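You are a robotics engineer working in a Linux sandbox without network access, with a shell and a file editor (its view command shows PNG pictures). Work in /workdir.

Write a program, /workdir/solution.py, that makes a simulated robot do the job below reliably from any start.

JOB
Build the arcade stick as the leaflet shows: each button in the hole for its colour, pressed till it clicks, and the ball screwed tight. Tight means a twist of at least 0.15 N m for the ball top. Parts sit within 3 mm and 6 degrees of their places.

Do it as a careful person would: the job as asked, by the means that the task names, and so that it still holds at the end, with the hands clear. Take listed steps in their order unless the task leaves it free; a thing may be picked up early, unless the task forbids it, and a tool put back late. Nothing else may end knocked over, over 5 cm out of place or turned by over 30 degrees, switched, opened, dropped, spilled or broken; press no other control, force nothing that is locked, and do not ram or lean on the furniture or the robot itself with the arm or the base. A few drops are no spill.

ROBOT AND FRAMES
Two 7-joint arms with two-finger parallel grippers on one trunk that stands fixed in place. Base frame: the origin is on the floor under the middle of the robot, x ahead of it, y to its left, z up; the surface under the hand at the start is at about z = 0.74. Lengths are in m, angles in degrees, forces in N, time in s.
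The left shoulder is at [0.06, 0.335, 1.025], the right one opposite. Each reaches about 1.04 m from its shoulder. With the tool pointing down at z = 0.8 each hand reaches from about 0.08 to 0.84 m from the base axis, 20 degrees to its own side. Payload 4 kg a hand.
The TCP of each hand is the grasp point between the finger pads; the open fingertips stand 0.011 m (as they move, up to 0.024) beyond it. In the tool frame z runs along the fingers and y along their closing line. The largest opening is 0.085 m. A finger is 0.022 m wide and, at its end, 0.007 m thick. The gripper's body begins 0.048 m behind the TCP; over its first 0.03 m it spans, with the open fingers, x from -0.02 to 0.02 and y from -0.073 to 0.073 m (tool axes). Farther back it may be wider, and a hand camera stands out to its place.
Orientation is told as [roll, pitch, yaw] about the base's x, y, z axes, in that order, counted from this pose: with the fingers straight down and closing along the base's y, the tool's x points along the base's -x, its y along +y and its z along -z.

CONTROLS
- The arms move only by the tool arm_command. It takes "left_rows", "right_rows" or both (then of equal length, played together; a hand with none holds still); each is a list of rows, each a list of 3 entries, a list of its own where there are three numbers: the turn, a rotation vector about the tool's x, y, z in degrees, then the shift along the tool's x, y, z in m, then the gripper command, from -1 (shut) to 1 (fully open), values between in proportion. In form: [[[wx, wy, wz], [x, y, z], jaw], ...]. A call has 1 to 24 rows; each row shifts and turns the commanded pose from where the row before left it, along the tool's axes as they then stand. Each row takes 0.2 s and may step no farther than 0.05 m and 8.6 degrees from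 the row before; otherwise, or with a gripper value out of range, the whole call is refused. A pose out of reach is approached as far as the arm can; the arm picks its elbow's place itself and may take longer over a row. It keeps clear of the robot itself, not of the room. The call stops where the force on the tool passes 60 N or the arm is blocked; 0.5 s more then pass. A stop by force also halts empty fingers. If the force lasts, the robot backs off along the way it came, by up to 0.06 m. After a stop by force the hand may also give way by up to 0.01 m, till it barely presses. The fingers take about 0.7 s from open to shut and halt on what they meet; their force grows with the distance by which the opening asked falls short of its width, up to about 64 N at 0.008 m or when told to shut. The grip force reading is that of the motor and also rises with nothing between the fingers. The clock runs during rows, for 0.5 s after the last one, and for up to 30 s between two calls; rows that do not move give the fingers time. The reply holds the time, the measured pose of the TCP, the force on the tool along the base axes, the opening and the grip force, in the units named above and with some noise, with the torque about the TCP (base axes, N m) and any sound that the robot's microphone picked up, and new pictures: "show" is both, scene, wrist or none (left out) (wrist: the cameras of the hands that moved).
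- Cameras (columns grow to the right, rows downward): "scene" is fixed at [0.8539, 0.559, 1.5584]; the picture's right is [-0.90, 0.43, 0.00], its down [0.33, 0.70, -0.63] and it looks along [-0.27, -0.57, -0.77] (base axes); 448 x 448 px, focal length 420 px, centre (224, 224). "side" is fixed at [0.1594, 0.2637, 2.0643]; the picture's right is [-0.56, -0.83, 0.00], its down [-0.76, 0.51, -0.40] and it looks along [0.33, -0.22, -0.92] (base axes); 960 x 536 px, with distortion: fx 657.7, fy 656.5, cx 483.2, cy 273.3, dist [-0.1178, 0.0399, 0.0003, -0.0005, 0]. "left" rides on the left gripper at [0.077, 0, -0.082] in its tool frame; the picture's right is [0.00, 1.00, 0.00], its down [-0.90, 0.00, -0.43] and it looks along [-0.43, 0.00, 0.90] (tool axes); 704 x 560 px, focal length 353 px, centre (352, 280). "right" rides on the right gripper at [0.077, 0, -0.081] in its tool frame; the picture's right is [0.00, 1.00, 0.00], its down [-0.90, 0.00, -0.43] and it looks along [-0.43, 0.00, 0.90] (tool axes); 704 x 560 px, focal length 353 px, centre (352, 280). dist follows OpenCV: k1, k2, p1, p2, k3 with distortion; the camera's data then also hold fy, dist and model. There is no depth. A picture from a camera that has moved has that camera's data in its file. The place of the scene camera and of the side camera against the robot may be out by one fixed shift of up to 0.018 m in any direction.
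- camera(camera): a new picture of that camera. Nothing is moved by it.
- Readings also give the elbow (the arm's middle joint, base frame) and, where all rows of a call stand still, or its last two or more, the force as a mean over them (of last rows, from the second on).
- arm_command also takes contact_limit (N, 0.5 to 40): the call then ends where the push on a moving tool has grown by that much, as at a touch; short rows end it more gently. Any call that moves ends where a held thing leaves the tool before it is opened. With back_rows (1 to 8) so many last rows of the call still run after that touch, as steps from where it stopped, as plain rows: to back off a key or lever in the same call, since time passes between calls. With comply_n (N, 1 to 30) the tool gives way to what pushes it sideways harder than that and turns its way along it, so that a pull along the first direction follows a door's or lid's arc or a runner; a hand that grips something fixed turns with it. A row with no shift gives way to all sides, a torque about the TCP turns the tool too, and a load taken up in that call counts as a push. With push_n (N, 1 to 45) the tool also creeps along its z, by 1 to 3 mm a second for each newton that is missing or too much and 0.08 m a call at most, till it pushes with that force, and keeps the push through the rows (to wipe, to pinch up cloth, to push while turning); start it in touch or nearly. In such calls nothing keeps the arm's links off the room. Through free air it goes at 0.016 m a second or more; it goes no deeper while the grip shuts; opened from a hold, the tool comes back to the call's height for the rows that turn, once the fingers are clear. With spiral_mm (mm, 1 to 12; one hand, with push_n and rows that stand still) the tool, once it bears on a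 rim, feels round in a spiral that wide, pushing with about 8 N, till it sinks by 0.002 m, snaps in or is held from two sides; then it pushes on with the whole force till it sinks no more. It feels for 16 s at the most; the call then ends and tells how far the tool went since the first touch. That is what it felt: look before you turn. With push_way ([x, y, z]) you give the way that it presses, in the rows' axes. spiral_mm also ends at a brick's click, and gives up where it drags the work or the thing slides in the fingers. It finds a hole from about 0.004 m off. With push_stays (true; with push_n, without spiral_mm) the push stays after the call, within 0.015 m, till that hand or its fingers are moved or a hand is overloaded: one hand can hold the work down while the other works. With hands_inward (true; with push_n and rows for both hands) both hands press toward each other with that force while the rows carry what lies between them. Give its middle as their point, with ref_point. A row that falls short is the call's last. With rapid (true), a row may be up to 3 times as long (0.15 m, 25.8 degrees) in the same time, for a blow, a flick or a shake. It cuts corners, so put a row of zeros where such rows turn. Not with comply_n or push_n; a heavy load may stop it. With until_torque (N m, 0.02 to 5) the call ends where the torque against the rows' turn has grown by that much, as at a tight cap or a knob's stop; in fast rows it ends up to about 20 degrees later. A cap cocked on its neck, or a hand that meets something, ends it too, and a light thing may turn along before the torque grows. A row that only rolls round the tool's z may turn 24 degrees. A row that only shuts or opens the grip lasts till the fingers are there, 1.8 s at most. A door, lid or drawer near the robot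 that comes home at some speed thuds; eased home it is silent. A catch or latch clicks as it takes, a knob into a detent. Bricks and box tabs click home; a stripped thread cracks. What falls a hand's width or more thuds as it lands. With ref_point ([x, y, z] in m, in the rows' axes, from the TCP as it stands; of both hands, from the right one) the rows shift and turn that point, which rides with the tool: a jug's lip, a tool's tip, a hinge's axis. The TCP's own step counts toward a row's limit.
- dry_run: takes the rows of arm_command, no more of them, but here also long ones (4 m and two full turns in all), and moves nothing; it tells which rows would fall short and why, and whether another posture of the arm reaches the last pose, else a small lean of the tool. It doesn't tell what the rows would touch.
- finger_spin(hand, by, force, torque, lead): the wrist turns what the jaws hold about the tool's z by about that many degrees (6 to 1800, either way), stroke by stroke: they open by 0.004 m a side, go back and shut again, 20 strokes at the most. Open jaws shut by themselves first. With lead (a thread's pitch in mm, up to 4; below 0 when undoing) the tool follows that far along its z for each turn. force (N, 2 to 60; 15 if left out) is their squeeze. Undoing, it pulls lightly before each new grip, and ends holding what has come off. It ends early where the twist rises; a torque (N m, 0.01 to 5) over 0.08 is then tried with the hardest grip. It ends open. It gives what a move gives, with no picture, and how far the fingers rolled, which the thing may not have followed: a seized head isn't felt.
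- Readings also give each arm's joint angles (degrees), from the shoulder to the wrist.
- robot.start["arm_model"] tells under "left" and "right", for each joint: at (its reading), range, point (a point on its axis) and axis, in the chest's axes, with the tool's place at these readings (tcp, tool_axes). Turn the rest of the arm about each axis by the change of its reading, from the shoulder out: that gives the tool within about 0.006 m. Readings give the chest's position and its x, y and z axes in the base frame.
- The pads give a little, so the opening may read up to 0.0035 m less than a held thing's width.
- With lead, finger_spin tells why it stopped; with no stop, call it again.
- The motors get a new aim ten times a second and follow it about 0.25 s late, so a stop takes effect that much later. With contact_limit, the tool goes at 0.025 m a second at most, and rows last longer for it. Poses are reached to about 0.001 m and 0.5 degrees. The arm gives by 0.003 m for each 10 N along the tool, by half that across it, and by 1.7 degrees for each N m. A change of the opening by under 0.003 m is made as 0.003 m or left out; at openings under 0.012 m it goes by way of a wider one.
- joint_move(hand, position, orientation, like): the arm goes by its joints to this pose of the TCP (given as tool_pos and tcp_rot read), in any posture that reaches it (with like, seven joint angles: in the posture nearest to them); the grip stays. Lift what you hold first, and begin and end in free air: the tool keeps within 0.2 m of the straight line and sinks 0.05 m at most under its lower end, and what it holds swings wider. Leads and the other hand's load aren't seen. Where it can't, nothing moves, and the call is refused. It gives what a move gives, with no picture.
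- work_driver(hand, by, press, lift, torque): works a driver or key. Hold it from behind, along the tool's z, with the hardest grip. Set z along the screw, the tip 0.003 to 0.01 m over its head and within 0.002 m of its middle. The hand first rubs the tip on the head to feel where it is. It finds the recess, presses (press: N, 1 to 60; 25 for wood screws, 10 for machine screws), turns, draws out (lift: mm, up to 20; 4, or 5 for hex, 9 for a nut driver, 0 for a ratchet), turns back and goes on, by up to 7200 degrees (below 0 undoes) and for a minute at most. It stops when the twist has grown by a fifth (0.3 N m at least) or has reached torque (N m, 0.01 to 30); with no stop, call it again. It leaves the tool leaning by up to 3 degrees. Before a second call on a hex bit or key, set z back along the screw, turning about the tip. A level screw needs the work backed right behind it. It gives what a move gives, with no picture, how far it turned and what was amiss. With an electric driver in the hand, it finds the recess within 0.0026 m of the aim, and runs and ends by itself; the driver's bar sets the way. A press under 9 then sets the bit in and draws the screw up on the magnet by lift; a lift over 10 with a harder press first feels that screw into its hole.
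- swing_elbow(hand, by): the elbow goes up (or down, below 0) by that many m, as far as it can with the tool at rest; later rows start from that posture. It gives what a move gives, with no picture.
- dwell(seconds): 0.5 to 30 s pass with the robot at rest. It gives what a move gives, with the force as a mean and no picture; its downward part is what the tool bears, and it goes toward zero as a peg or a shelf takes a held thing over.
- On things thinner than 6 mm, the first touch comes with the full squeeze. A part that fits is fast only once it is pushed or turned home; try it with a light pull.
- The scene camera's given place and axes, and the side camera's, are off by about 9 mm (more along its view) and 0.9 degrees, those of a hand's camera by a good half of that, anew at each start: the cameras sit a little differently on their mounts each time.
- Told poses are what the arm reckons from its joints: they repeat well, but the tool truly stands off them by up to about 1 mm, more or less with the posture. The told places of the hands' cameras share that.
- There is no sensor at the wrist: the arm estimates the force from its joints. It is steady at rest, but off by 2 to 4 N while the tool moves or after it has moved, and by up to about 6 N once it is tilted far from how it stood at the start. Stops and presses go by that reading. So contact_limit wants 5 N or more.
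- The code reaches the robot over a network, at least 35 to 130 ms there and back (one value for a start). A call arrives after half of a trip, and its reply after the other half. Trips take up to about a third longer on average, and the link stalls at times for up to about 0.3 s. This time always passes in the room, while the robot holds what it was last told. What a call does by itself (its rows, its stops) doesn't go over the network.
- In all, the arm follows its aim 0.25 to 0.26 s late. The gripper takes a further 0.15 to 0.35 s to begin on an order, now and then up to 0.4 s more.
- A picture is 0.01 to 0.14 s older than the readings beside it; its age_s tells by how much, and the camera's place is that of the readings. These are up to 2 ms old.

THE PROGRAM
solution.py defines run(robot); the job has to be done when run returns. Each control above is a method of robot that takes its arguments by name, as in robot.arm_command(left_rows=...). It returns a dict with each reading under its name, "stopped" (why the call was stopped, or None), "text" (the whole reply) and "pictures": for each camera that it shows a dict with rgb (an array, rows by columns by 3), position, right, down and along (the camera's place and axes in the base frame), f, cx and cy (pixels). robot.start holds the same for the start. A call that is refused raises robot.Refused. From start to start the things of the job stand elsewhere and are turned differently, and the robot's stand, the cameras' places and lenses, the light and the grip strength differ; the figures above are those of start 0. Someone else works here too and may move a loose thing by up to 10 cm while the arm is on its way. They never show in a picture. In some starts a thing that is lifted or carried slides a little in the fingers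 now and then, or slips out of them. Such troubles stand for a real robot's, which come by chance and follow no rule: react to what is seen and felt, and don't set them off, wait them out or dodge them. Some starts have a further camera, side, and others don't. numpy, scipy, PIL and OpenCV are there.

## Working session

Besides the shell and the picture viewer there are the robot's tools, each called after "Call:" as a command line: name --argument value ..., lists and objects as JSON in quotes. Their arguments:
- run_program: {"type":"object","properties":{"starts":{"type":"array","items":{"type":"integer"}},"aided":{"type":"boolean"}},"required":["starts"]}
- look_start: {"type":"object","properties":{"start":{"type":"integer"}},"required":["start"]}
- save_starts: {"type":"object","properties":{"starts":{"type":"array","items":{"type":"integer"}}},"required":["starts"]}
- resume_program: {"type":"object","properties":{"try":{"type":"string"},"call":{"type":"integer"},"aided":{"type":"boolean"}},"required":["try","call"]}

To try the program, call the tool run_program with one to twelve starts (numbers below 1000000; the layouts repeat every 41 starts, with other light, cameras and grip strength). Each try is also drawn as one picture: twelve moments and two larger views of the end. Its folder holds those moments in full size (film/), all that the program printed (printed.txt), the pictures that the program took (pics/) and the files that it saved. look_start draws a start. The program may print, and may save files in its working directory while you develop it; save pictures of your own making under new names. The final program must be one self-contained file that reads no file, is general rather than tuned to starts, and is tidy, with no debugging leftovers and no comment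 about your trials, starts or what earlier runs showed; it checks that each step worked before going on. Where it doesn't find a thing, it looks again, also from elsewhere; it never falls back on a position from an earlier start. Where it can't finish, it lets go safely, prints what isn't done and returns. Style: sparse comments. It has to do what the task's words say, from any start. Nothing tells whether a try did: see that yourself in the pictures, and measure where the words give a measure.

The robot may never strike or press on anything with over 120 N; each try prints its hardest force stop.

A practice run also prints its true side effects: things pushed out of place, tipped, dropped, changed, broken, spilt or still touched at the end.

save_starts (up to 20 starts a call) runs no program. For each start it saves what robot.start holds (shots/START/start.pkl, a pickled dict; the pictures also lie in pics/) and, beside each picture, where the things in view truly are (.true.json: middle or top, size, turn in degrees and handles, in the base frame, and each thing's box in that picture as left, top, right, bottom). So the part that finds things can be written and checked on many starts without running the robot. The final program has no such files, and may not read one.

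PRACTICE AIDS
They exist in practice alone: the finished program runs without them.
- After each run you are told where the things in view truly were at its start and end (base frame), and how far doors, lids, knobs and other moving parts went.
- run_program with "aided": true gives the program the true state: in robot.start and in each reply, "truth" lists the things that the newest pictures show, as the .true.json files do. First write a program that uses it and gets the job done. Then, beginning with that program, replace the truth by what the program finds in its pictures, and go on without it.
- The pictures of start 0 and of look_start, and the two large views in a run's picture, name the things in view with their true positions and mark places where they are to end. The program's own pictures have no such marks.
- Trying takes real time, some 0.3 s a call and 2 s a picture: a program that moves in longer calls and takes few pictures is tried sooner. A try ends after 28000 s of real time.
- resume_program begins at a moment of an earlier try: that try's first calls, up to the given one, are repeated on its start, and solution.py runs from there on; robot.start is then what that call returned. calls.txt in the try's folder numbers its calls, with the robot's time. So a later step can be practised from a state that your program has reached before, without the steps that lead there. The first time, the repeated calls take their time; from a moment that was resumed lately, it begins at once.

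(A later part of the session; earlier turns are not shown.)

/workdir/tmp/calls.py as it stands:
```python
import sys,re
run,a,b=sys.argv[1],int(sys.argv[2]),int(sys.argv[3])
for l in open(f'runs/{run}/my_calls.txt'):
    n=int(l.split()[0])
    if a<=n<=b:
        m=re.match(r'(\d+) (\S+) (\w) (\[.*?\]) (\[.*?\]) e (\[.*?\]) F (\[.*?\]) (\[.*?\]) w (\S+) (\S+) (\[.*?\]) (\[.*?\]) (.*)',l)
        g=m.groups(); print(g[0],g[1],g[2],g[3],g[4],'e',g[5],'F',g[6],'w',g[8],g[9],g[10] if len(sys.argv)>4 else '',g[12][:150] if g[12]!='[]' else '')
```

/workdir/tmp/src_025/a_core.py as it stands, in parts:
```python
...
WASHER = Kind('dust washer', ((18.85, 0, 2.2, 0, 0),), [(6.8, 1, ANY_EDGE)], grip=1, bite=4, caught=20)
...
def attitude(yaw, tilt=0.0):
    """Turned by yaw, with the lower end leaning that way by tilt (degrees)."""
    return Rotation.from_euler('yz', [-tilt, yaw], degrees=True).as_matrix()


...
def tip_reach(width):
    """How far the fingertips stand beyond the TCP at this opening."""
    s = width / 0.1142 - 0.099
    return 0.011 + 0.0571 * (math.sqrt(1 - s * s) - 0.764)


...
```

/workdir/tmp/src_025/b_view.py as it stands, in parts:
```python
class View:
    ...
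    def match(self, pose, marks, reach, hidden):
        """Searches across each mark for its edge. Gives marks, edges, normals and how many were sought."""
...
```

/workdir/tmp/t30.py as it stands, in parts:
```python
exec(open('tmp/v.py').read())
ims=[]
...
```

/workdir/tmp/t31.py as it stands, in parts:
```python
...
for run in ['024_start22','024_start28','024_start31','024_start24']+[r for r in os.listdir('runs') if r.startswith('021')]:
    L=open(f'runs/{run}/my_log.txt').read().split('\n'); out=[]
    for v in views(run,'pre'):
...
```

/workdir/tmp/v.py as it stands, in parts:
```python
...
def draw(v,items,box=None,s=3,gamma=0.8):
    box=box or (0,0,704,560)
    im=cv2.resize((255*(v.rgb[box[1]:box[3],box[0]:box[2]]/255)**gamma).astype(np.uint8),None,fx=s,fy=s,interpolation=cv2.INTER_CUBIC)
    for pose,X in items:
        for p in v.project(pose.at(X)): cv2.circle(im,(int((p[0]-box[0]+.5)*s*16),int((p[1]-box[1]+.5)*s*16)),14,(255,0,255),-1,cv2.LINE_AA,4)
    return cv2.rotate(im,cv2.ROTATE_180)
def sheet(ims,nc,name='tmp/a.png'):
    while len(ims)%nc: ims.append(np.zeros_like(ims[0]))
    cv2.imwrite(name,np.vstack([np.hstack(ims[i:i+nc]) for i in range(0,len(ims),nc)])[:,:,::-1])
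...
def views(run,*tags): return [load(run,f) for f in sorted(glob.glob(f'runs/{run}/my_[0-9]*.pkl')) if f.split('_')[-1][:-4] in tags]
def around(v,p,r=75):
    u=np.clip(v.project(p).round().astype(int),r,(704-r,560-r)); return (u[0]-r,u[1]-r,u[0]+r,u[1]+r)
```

View /workdir/tmp/a.png

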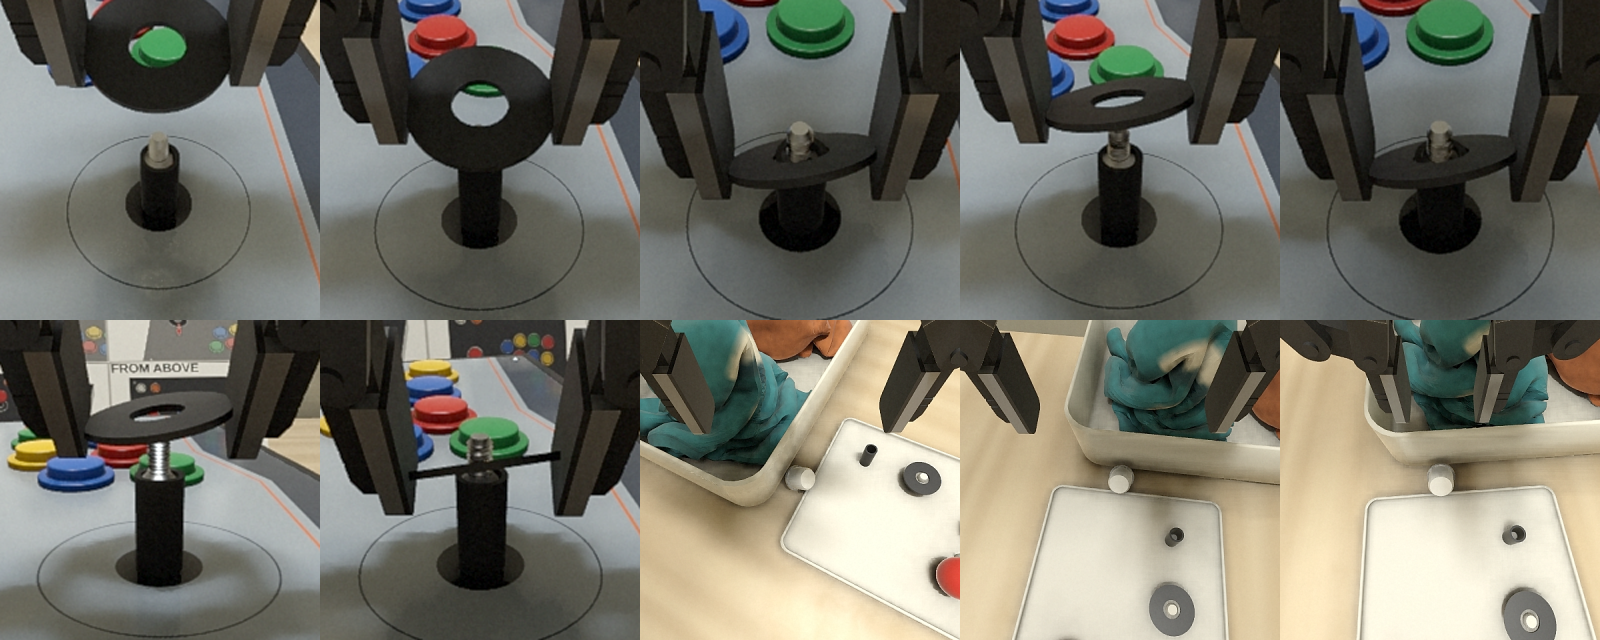

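```bash
cd /workdir; python tmp/calls.py 025_start38 506 526 | cut -c1-200; for s in 34 35 36 37 39 69 43 52 53 70; do echo "$s: $(awk '/STEP black dust/{p=1} /STEP red ball/{p=0} p' runs/025_start$s/my_log.txt | grep -e plan -e grip -e lowered -e '  in ' -e held| sed -e 's/  */ /g' -e 's/plan [0-9.]* //' -e 's/yaw.*//' | tr '\n' '|' | cut -c1-330)"; done
```

```text
506 589.4 l [0.6947, 0.3946, 0.8007] [0.2, 0.0, 25.2] e [ 0.2   0.   -0.08] F [-0.3, 0.8, -3.6] w 0.0371 28.0  ['stops so far: 1']
507 591.0 l [0.6949, 0.3946, 0.8832] [0.2, 0.0, 25.2] e [0.4  0.   0.12] F [0.4, 0.1, -2.3] w 0.0371 28.3  ['stops so far: 1']
508 593.3 l [0.5549, 0.0765, 0.8823] [0.5, -14.9, -7.6] e [ 0.7   0.01 -0.54] F [-0.8, 1.1, -1.3] w 0.0371 27.6  ['stops so far: 1']
509 594.3 l [0.5548, 0.0764, 0.8823] [0.4, -14.8, -7.6] e [ 0.6  -0.09 -0.54] F [0.3, 0.0, -0.3] w 0.0371 28.1  ['stops so far: 1']
511 595.5 l [0.5538, 0.0752, 0.8561] [0.3, -16.8, -7.5] e [-0.17 -1.02 -0.85] F [-0.8, 1.3, -0.9] w 0.0371 28.1  ['stops so far: 1']
512 596.4 l [0.5539, 0.0756, 0.8564] [0.3, -16.9, -7.5] e [-0.07 -0.62 -0.54] F [-0.2, 0.9, -1.8] w 0.0371 27.6  ['stops so far: 1']
514 597.9 l [0.5542, 0.0763, 0.8441] [0.4, -16.8, -7.5] e [ 0.88  0.24 -0.27] F [-0.9, 0.8, -0.3] w 0.0371 28.4  ['stops so far: 1']
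515 598.7 l [0.554, 0.0762, 0.8424] [0.3, -16.9, -7.5] e [0.76 0.21 1.61] F [0.0, 0.2, 0.3] w 0.0371 28.1  ['stops so far: 1']
516 599.4 l [0.5551, 0.0761, 0.842] [0.4, -16.8, -7.5] e [-0.62  0.44  1.18] F [-2.1, 1.4, 3.4] w 0.0371 27.7  ['stops so far: 1']
517 600.2 l [0.5579, 0.0758, 0.8407] [0.2, -9.6, -7.4] e [0.34 0.38 1.2 ] F [-1.1, 0.7, 1.9] w 0.0371 27.2  ['stops so far: 1']
518 600.9 l [0.5603, 0.0749, 0.8393] [0.0, -1.9, -7.4] e [ 0.64 -0.25  1.47] F [0.4, 2.0, 1.3] w 0.0367 26.4  ['stops so far: 1']
519 602.2 l [0.5601, 0.0748, 0.8372] [0.0, -1.9, -7.4] e [ 0.36 -0.4  17.58] F [-1.6, 2.1, -1.4] w 0.0363 22.2  ['stops so far: 1', "stopped in row 3 (left hand): the force on the tool changed by as m
520 603.1 l [0.5603, 0.0747, 0.8373] [0.0, -1.9, -7.4] e [ 0.61 -0.48  0.1 ] F [-1.4, 2.0, -2.4] w 0.0363 23.0  ['stops so far: 1']
522 604.9 l [0.5599, 0.0756, 0.8587] [0.0, -1.9, -7.3] e [-0.    0.52  0.26] F [0.2, -0.8, -1.1] w 0.0363 22.0  ['stops so far: 1']
523 606.1 l [0.5534, 0.0758, 0.858] [0.3, -16.9, -7.8] e [-0.11 -0.03  0.49] F [-0.7, 0.3, -2.1] w 0.0363 22.2  ['stops so far: 1']
524 607.0 l [0.5535, 0.076, 0.8575] [0.3, -16.8, -7.7] e [-0.01  0.17 -0.01] F [-0.9, 0.3, -1.3] w 0.0363 22.1  ['stops so far: 1']
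526 608.6 l [0.5526, 0.0758, 0.8435] [0.3, -18.4, -7.7] e [ 0.14 -0.17 -0.68] F [-1.6, 0.8, -0.6] w 0.0363 22.6  ['stops so far: 1']
34:  tilt 0 | grip 36.00 31.30 [0.1, 0.0, 2.3]| held [0.0357 0.2838 1.1845] [0.01 1.97] 1.66 1.66| held [ 0.01 -0.04 0.21] [-0.01 0.06] 1.61 1.61| lowered True 5.17 [0.40 1.20 0.20]| held [-0.01 0.15 -0.56] [-0.00 -0.59] 1.02 1.02| in lowest 5.26 foot 4.98 [ 0.40 1.10 -0.10] [-0.27 0.57]|
35:  tilt 0 | grip 35.90 31.10 [-0.7, -0.6, 1.0]| held [-0.00 0.33 -0.25] [-0.00 0.64] 1.69 1.69| held [0.03 0.18 0.55] [-0.01 0.61] 1.64 1.64| lowered True 4.78 [-0.30 -1.70 1.40]| held [-0.02 -0.16 -0.62] [ 0.00 -0.71] 1.16 1.16| in lowest 5.07 foot 4.62 [-0.40 -1.60 1.50] [ 0.13 -0.60]|
36:  tilt 0 | grip 36.80 18.70 [0.6, -0.6, 1.5]| held [ 0.0232 -0.0514 1.0806] [0.06 0.63] 1.71 1.71| held [ 0.00 -0.01 -0.26] [0.06 0.12] 1.70 1.70| lowered True 4.48 [0.50 0.20 1.70]| held [-0.01 0.03 -0.36] [ 0.03 -0.61] 1.10 1.10| in lowest 4.36 foot 4.41 [0.50 0.30 1.70] [0.49 0.04]|
37:  tilt 0 | grip 35.90 22.30 [-0.2, -0.6, -0.2]| held [0.01 0.29 0.37] [-0.00 0.23] 1.75 1.75| held [-0.01 -0.02 0.19] [-0.01 0.26] 1.63 1.63| lowered False 25.78 [-0.60 0.40 0.30]| held [0.01 0.01 0.17] [0.03 1.12] 1.30 1.30| in lowest 4.48 foot 26.78 [-0.50 0.50 0.30] [ 0.70 -0.43]| held [-0.00 -0.06 0.29] [-0.00 0.84] 1.67 1.67
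39:  tilt 4 | grip 36.70 39.10 [-0.2, -2.8, 1.4]| held [0.0326 0.1514 1.0901] [-0.01 0.92] 1.29 1.29| held [0.02 0.15 0.17] [-0.02 -0.08] 1.33 1.33| lowered True 6.09 [-0.60 -2.60 0.30]| held [-0.01 -0.01 -0.24] [-0.03 -0.38] 1.07 1.07| in lowest 6.30 foot 6.39 [-0.50 -2.60 0.20] [0.29 0.11]|
69:  tilt 0 | grip 36.40 23.10 [-0.7, -0.5, -0.9]| held [ 0.0418 -0.6456 0.7101] [-0.01 1.87] 1.61 1.61| held [ 0.01 -0.37 -0.78] [ 0.00 -0.18] 1.58 1.58| lowered True 4.59 [-0.50 0.10 -0.90]| held [0.0071 0.0361 0.8205] [-0.01 0.39] 1.05 1.05| in lowest 4.76 foot 5.65 [-0.50 0.10 -0.80] [ 0.06 -0.09]|
43:  tilt 4 | grip 36.40 27.80 [0.6, -0.4, 1.3]| held [ 0.01 0.37 -0.93] [-0.02 0.99] 1.51 1.51| held [ 0.03 -0.29 0.37] [-0.02 0.45] 1.56 1.56| lowered True 4.04 [ 0.00 -1.00 2.30]| held [ 0.01 -0.03 0.14] [-0.02 -0.48] 1.14 1.14| in lowest 4.54 foot 4.83 [ 0.00 -1.00 2.40] [0.03 0.26]|
52:  tilt 16 | grip 36.40 23.30 [-0.9, 0.0, -1.3]| held [ 0.0173 -0.2223 0.9131] [0.01 0.72] 1.22 1.22| held [ 0.02 -0.36 0.31] [0.00 0.24] 1.20 1.20| lowered True 7.89 [0.50 0.50 1.20]| held [-0.02 -0.10 -0.39] [-0.00 -2.06] 0.89 0.89| in lowest 7.64 foot 7.97 [0.50 0.50 1.20] [ 0.58 -0.32]|
53:  tilt 4 | grip 37.10 24.60 [1.6, -2.6, 2.6]| held [ 0.00 -0.06 -0.25] [-0.02 0.31] 1.64 1.64| held [-0.00 -0.06 0.14] [0.00 0.03] 1.64 1.64| lowered True 4.11 [ 1.50 -1.30 1.70]| held [-0.01 0.04 0.29] [-0.01 -0.02] 1.13 1.13| in lowest 4.64 foot 4.80 [ 1.60 -1.30 1.80] [0.27 0.34]|
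70:  tilt 8 | grip 36.50 24.90 [-2.1, 0.0, 0.7]| held [ 0.03 -0.07 0.39] [0.00 0.02] 1.13 1.13| held [0.07 0.06 0.35] [-0.01 1.29] 1.24 1.24| lowered True 6.25 [-0.30 0.20 0.30]| held [ 0.03 -0.02 0.39] [0.01 0.77] 0.92 0.92| in lowest 6.64 foot 7.19 [-0.40 0.00 0.40] [ 0.12 -0.01]|
```

```bash
cd /workdir; cat > tmp/t32.py <<'E'
exec(open('tmp/v.py').read())
import os
runs=sys.argv[1:]
for run in runs:
    C={}
    for l in open(f'runs/{run}/my_calls.txt'):
        m=re.match(r'(\d+) (\S+) (\w) (\[.*?\]) (\[.*?\]) e (\[.*?\]) F (\[.*?\]) (\[.*?\]) w (\S+) (\S+)',l); g=m.groups()
        C[int(g[0])]=(np.array(g[5][1:-1].split(),float),np.array(eval(g[6])),float(g[8]),eval(g[4]))
    L=open(f'runs/{run}/my_log.txt').read().split('\n')
    vs=[v for v in views(run,'low','in') if v.step.kind is WASHER]
    for a,b in zip(vs,vs[1:]):
        if a.tag=='low' and b.tag=='in':
            i=L.index(f' look {b.n} in')
            R=attitude(C[a.call+1][3][2])
            print(run[-2:],L[i-1].split()[1][0],'w%.1f'%(C[a.call+1][2]*1000),' | '.join('%4.1f %4.1f %4.1f f%4.1f'%(*(C[k][0]@R),C[k][1][2]-C[a.call-1][1][2]) for k in range(a.call+1,a.call+6)),'w%.1f'%(C[a.call+6][2]*1000))
E
python tmp/t32.py $(ls runs | grep 025_ | grep -v 67)
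```

```text
34 T w36.0 -0.2  0.5  0.2 f-0.3 | -0.1  0.1  0.3 f-0.9 | -0.9  0.2 -0.2 f-1.2 | -0.2  0.2 -0.2 f-0.2 |  0.4  0.4 -0.6 f-0.4 w36.0
35 T w35.9  0.1  0.4  0.1 f-0.4 |  0.4 -0.0 -0.5 f-0.8 | -0.3 -0.4 -0.4 f-2.1 | -0.1 -0.2  0.1 f-2.6 |  0.4 -0.3  0.0 f-1.9 w35.9
36 T w36.8  0.6 -0.2 -0.1 f-0.7 |  0.2 -0.0  0.4 f-0.7 |  0.1 -0.2  0.4 f-1.5 |  0.6 -0.1 -0.3 f-1.2 |  1.0  0.1  0.4 f-2.3 w36.8
37 F w35.9  0.4  0.4 -0.3 f 0.2 |  0.4  0.5 -0.4 f 0.5 |  0.2 -0.5  0.9 f 1.5 |  0.5 -0.0  2.2 f 3.5 |  0.6 -0.1  3.1 f 5.5 w35.9
37 T w35.9 -0.2  0.5 -0.2 f 0.4 |  0.2  0.3  0.3 f-0.7 | -0.4 -0.3 -0.4 f-0.9 |  0.2  0.0  0.2 f-0.9 | -0.6  0.5 -0.5 f-0.4 w35.9
38 F w37.1  0.8  0.4 -0.3 f 1.5 |  0.7  0.3  1.6 f 2.1 | -0.7  0.4  1.2 f 5.2 |  0.3  0.4  1.2 f 3.7 |  0.7 -0.2  1.5 f 3.1 w36.3
38 F w36.3  0.2 -0.1 -0.7 f 0.7 |  0.7 -0.4  1.2 f 1.4 | -0.2 -0.5 -0.7 f 0.1 | -0.1  0.4 -0.2 f 0.0 |  0.3 -0.4  0.7 f 0.4 w35.9
38 F w35.9 -0.2 -0.3  0.0 f 1.7 |  0.8 -0.0  3.5 f 8.3 | -0.8  0.3  3.4 f 6.9 |  0.5 -0.1  3.4 f 7.4 |  1.1 -0.4  4.7 f 7.5 w35.9
39 T w36.4  0.3 -0.4  0.4 f-1.9 |  0.2  0.7 -0.3 f-1.3 | -1.2 -0.0 -0.3 f-1.0 | -0.5  0.2  0.4 f 0.7 | -0.0  0.2  0.5 f 0.1 w36.4
43 T w36.4 -0.0 -0.1 -0.3 f-0.8 | -0.1 -0.2  0.1 f-0.8 | -0.6  0.5 -0.3 f-1.6 | -0.2  0.2 -0.6 f-0.2 |  0.2  0.6 -0.1 f-1.2 w36.4
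52 T w36.4  0.3 -0.3 -0.1 f 3.1 | -0.0 -0.1  0.2 f 3.3 | -0.5 -0.0 -0.2 f 2.4 |  0.1  0.7  0.6 f 1.6 |  0.2  0.3  0.3 f 2.3 w36.4
53 T w37.1  0.3 -0.1  0.2 f 1.0 |  0.4 -0.2  0.2 f 0.8 |  0.2  0.0 -0.3 f 1.2 |  0.4 -0.0  0.3 f-0.2 | -0.5  0.1 -0.0 f-0.2 w37.1
69 T w36.4 -0.1  0.4  0.2 f 0.0 |  0.1  0.3  0.1 f 0.1 | -0.4 -0.0 -0.3 f-0.1 |  0.2 -0.3 -0.6 f-0.3 |  0.0 -0.3 -0.1 f-0.9 w36.4
70 T w36.5 -0.0  0.0  0.1 f 1.0 |  0.1 -0.2 -0.0 f 0.8 | -1.0 -0.1 -0.2 f-0.7 | -0.1  0.1 -0.6 f 1.2 | -0.3  0.4 -0.5 f 0.0 w36.5
```

```bash
cd /workdir; awk '/did not go in/{p=1} p' runs/025_start38/my_log.txt | grep -v -e '^ look' -e hidden | cut -c1-150 | sed -n 6,40p; python tmp/calls.py 025_start38 562 568 | cut -c1-170;  python tmp/calls.py 025_start38 583 588 | cut -c1-170; cat > tmp/t30.py <<'E'
exec(open('tmp/v.py').read())
ims=[]
run='025_start38'
for v in views(run,'pre'):
    if v.n>105 and v.tool.p[2]<0.83:
        print(v.n,v.call,v.tool.p); ims.append(draw(v,[],around(v,np.array([0.716,0.417,0.745]),120),4/3))
sheet(ims,4)
E
python tmp/t30.py
```

```text
  near [-1.80 -0.29 -0.00] 1.00
  both [  7.35   7.16 -11.83] [0.7185 0.4153 0.7452] 0.95
TROUBLE the fingers met something
STEP black dust washer t 651.90 call 564 look 109
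  seen bal/red(0.630,0.336)1.54 dus/bla(0.711,0.408)1.37
  plan 0.45 tilt 0 yaw 51.41 w 37.70 -7.46
  near [ 4.86  3.61 -0.00] 1.33
  near [ 0.63 -1.27 -0.00] 0.92
  both [ 7.11  5.97 -7.83] [0.7186 0.4142 0.7492] 0.61
  grip 32.40 1.30 [0.5, -0.2, 2.9]
TROUBLE it is not between the fingers
STEP black dust washer t 667.80 call 577 look 112
  examined [(array([0.71, 0.42, 0.74]), 0, 86)] 1.93
  seen bal/red(0.626,0.338)1.90 dus/bla(0.710,0.416)1.32
  plan 6.94 tilt 0 yaw 177.33 w 37.70 -7.46
  near [0.00 0.23 0.00] 1.87
  near [-0.33  0.14  0.00] 1.85
  both [0.18 0.29 0.66] [0.7148 0.4194 0.7452] 0.89
  grip 31.20 0.10 [-0.4, 0.6, 2.7]
TROUBLE it is not between the fingers
STEP black dust washer t 690.80 call 596 look 117
  examined [(array([0.71, 0.42, 0.74]), 0, 70)] 1.95
  seen bal/red(0.626,0.338)1.87 dus/bla(0.710,0.416)1.36
  plan 15.44 tilt 0 yaw 147.28 w 37.70 -7.46
  near [-0.08  0.15  0.00] 1.91
  near [-0.11  0.33  0.00] 1.83
  both [0.13 0.21 0.56] [0.7149 0.4188 0.7450] 0.89
TROUBLE the fingers met something
STEP black dust washer t 536.40 call 616 look 122
  examined [(array([0.71, 0.42, 0.74]), 0, 29)] 1.92
  seen bal/red(0.625,0.340)1.96
  fresh []
  fresh []
  fresh [0.7085 0.4134 0.7530] [0.22]
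  fresh [0.7160 0.4092 0.7530] [0.6176 0.3182 0.7530] [0.28 0.11]
563 649.8 l [0.7183, 0.415, 0.7913] [-0.1, 0.1, 26.2] e [ 1.14 -0.76  0.05] F [0.2, 1.1, -1.8] w 0.046 0.0  ['stops so far: 1']
564 651.9 l [0.7181, 0.4154, 0.7704] [-0.4, -0.2, 26.2] e [ 0.94 -0.36  6.16] F [0.0, 0.2, 0.5] w 0.046 0.0  ['stops so far: 1', "stopped in row 6 (left hand): the force 
565 653.6 l [0.7173, 0.4153, 0.882] [-0.1, 0.3, 26.7] e [ 0.13 -0.41 -1.11] F [-0.2, -0.1, -2.0] w 0.085 0.1  ['stops so far: 1']
566 655.1 l [0.619, 0.2783, 0.9337] [0.1, 0.0, 14.8] e [-0.04  0.13 -0.41] F [-0.1, -0.4, -1.1] w 0.085 0.1  ['stops so far: 1']
567 656.1 l [0.6194, 0.2782, 0.9336] [0.0, 0.2, 14.8] e [ 0.36  0.03 -0.51] F [0.1, 0.8, -2.2] w 0.085 0.0  ['stops so far: 1']
583 675.0 l [0.7194, 0.3793, 0.8986] [0.2, 0.0, 96.4] e [-0.19 -0.34  0.43] F [-0.2, 0.2, -2.1] w 0.085 0.0  ['stops so far: 1']
585 677.4 l [0.7472, 0.4026, 0.8981] [0.0, 0.0, 166.5] e [0.27 0.19 0.02] F [-0.7, 0.0, -1.4] w 0.085 0.0  ['stops so far: 1']
586 678.4 l [0.7471, 0.4026, 0.8982] [0.0, 0.0, 166.3] e [0.18 0.19 0.12] F [0.1, -0.4, -1.3] w 0.085 0.1  ['stops so far: 1']
588 680.6 l [0.7154, 0.4184, 0.8828] [0.0, 0.0, 177.5] e [-0.23  0.26 -0.32] F [1.2, 0.1, -0.5] w 0.0464 0.1  ['stops so far: 1']
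108 562 [0.71 0.41 0.81]
111 574 [0.72 0.41 0.81]
116 593 [0.71 0.42 0.8 ]
121 612 [0.71 0.42 0.8 ]
```

View /workdir/tmp/a.png

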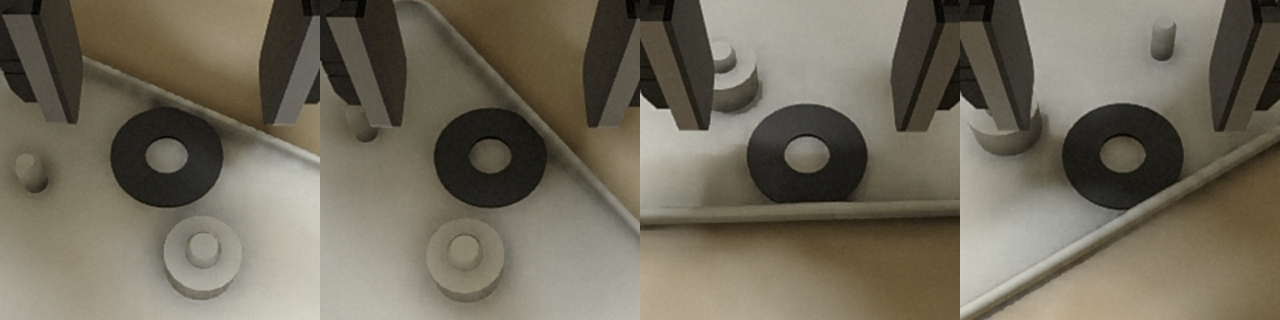

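```bash
cd /workdir; python tmp/calls.py 025_start38 594 597 | cut -c1-170; grep calib runs/025_start38/my_log.txt | grep -v look; echo; awk '/DROP black dust/{p=1} p' runs/024_start33/my_log.txt | grep -e examined -e plan -e both -e grip -e TROUB -e STEP| cut -c1-150 | head; grep -n 'w 0.03[5-7]' runs/024_start33/my_calls.txt | awk '$6+0<0.775 && $6+0>0.7' | cut -c1-150 | tail -3; grep calib runs/024_start33/my_log.txt | grep -v look; python -c "
exec(open('tmp/v.py').read()); print([round(tip_reach(w/1000)*1000,2) for w in (0,31,37.7,45.7)])"; grep -h 'the fingers\|not between' runs/02[34]*/my_log.txt | sort | uniq -c
```

```text
594 687.8 l [0.7162, 0.4185, 0.7944] [0.0, 0.0, 177.5] e [0.39 0.05 0.6 ] F [0.3, 0.5, -0.1] w 0.0464 0.0  ['stops so far: 1']
595 689.7 l [0.7159, 0.4186, 0.7666] [0.0, 0.0, 177.5] e [ 0.09  0.15 -0.2 ] F [-0.8, 1.9, 0.1] w 0.0464 0.1  ['stops so far: 1']
596 690.8 l [0.7163, 0.4188, 0.7694] [0.0, 0.1, 177.2] e [0.49 0.35 2.6 ] F [-0.4, 0.6, 2.7] w 0.0312 0.1  ['stops so far: 1']
597 692.6 l [0.7151, 0.4181, 0.8828] [0.0, 0.1, 177.2] e [-0.71 -0.35 -0.3 ] F [1.0, 0.5, -2.8] w 0.0846 0.0  ['stops so far: 1']
calib [0.6469 0.0956 0.7950] 6.11 0.99 [-0.01  0.20  5.82] [ 0.04  0.27 -0.18] [-1.02 -0.93  0.12] 1.00
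calib [0.6449 0.0958 0.7950] 6.35 1.00 [3.78 5.22 4.57] [-0.31 -0.56 -0.15] [ 0.27 -0.63  0.21] 1.00

TROUBLE dropped on purpose
STEP black dust washer t 407.50 call 296 look 64
  examined [(array([0.7 , 0.27, 0.75]), 0, 90)] 1.89
  plan 5.15 tilt 0 yaw 89.14 w 37.70 2.61
  both [0.1119 0.5199 1.0210] [0.6980 0.2701 0.7477] 0.58
  grip 37.10 37.80 [1.3, 0.2, 2.0]
126:164 224.2 l [0.7831, 0.2549, 0.7742] [-0.2, -7.9, 8.0] e [-0.   -0.24  0.02] F [-0.1, -0.6, 1.6] [0.15, -0.01, 0.16] w 0.0365 0.0 [1.1, 69.0, -18.
248:317 433.9 l [0.6963, 0.2705, 0.768] [0.1, 0.1, 89.4] e [-0.26  0.34  0.1 ] F [1.3, 0.2, 2.0] [-0.03, 0.14, 0.13] w 0.0371 37.8 [5.5, 60.4, 0.7, 59
calib [0.6900 0.0491 0.7950] -97.32 1.00 [-0.25 -1.41  2.37] [0.22 0.25 0.12] [ 0.03 -1.48  0.42] 1.00
[24.2, 23.62, 22.93, 21.82]
      9 TROUBLE it is not between the fingers
     15 TROUBLE the fingers met something
```

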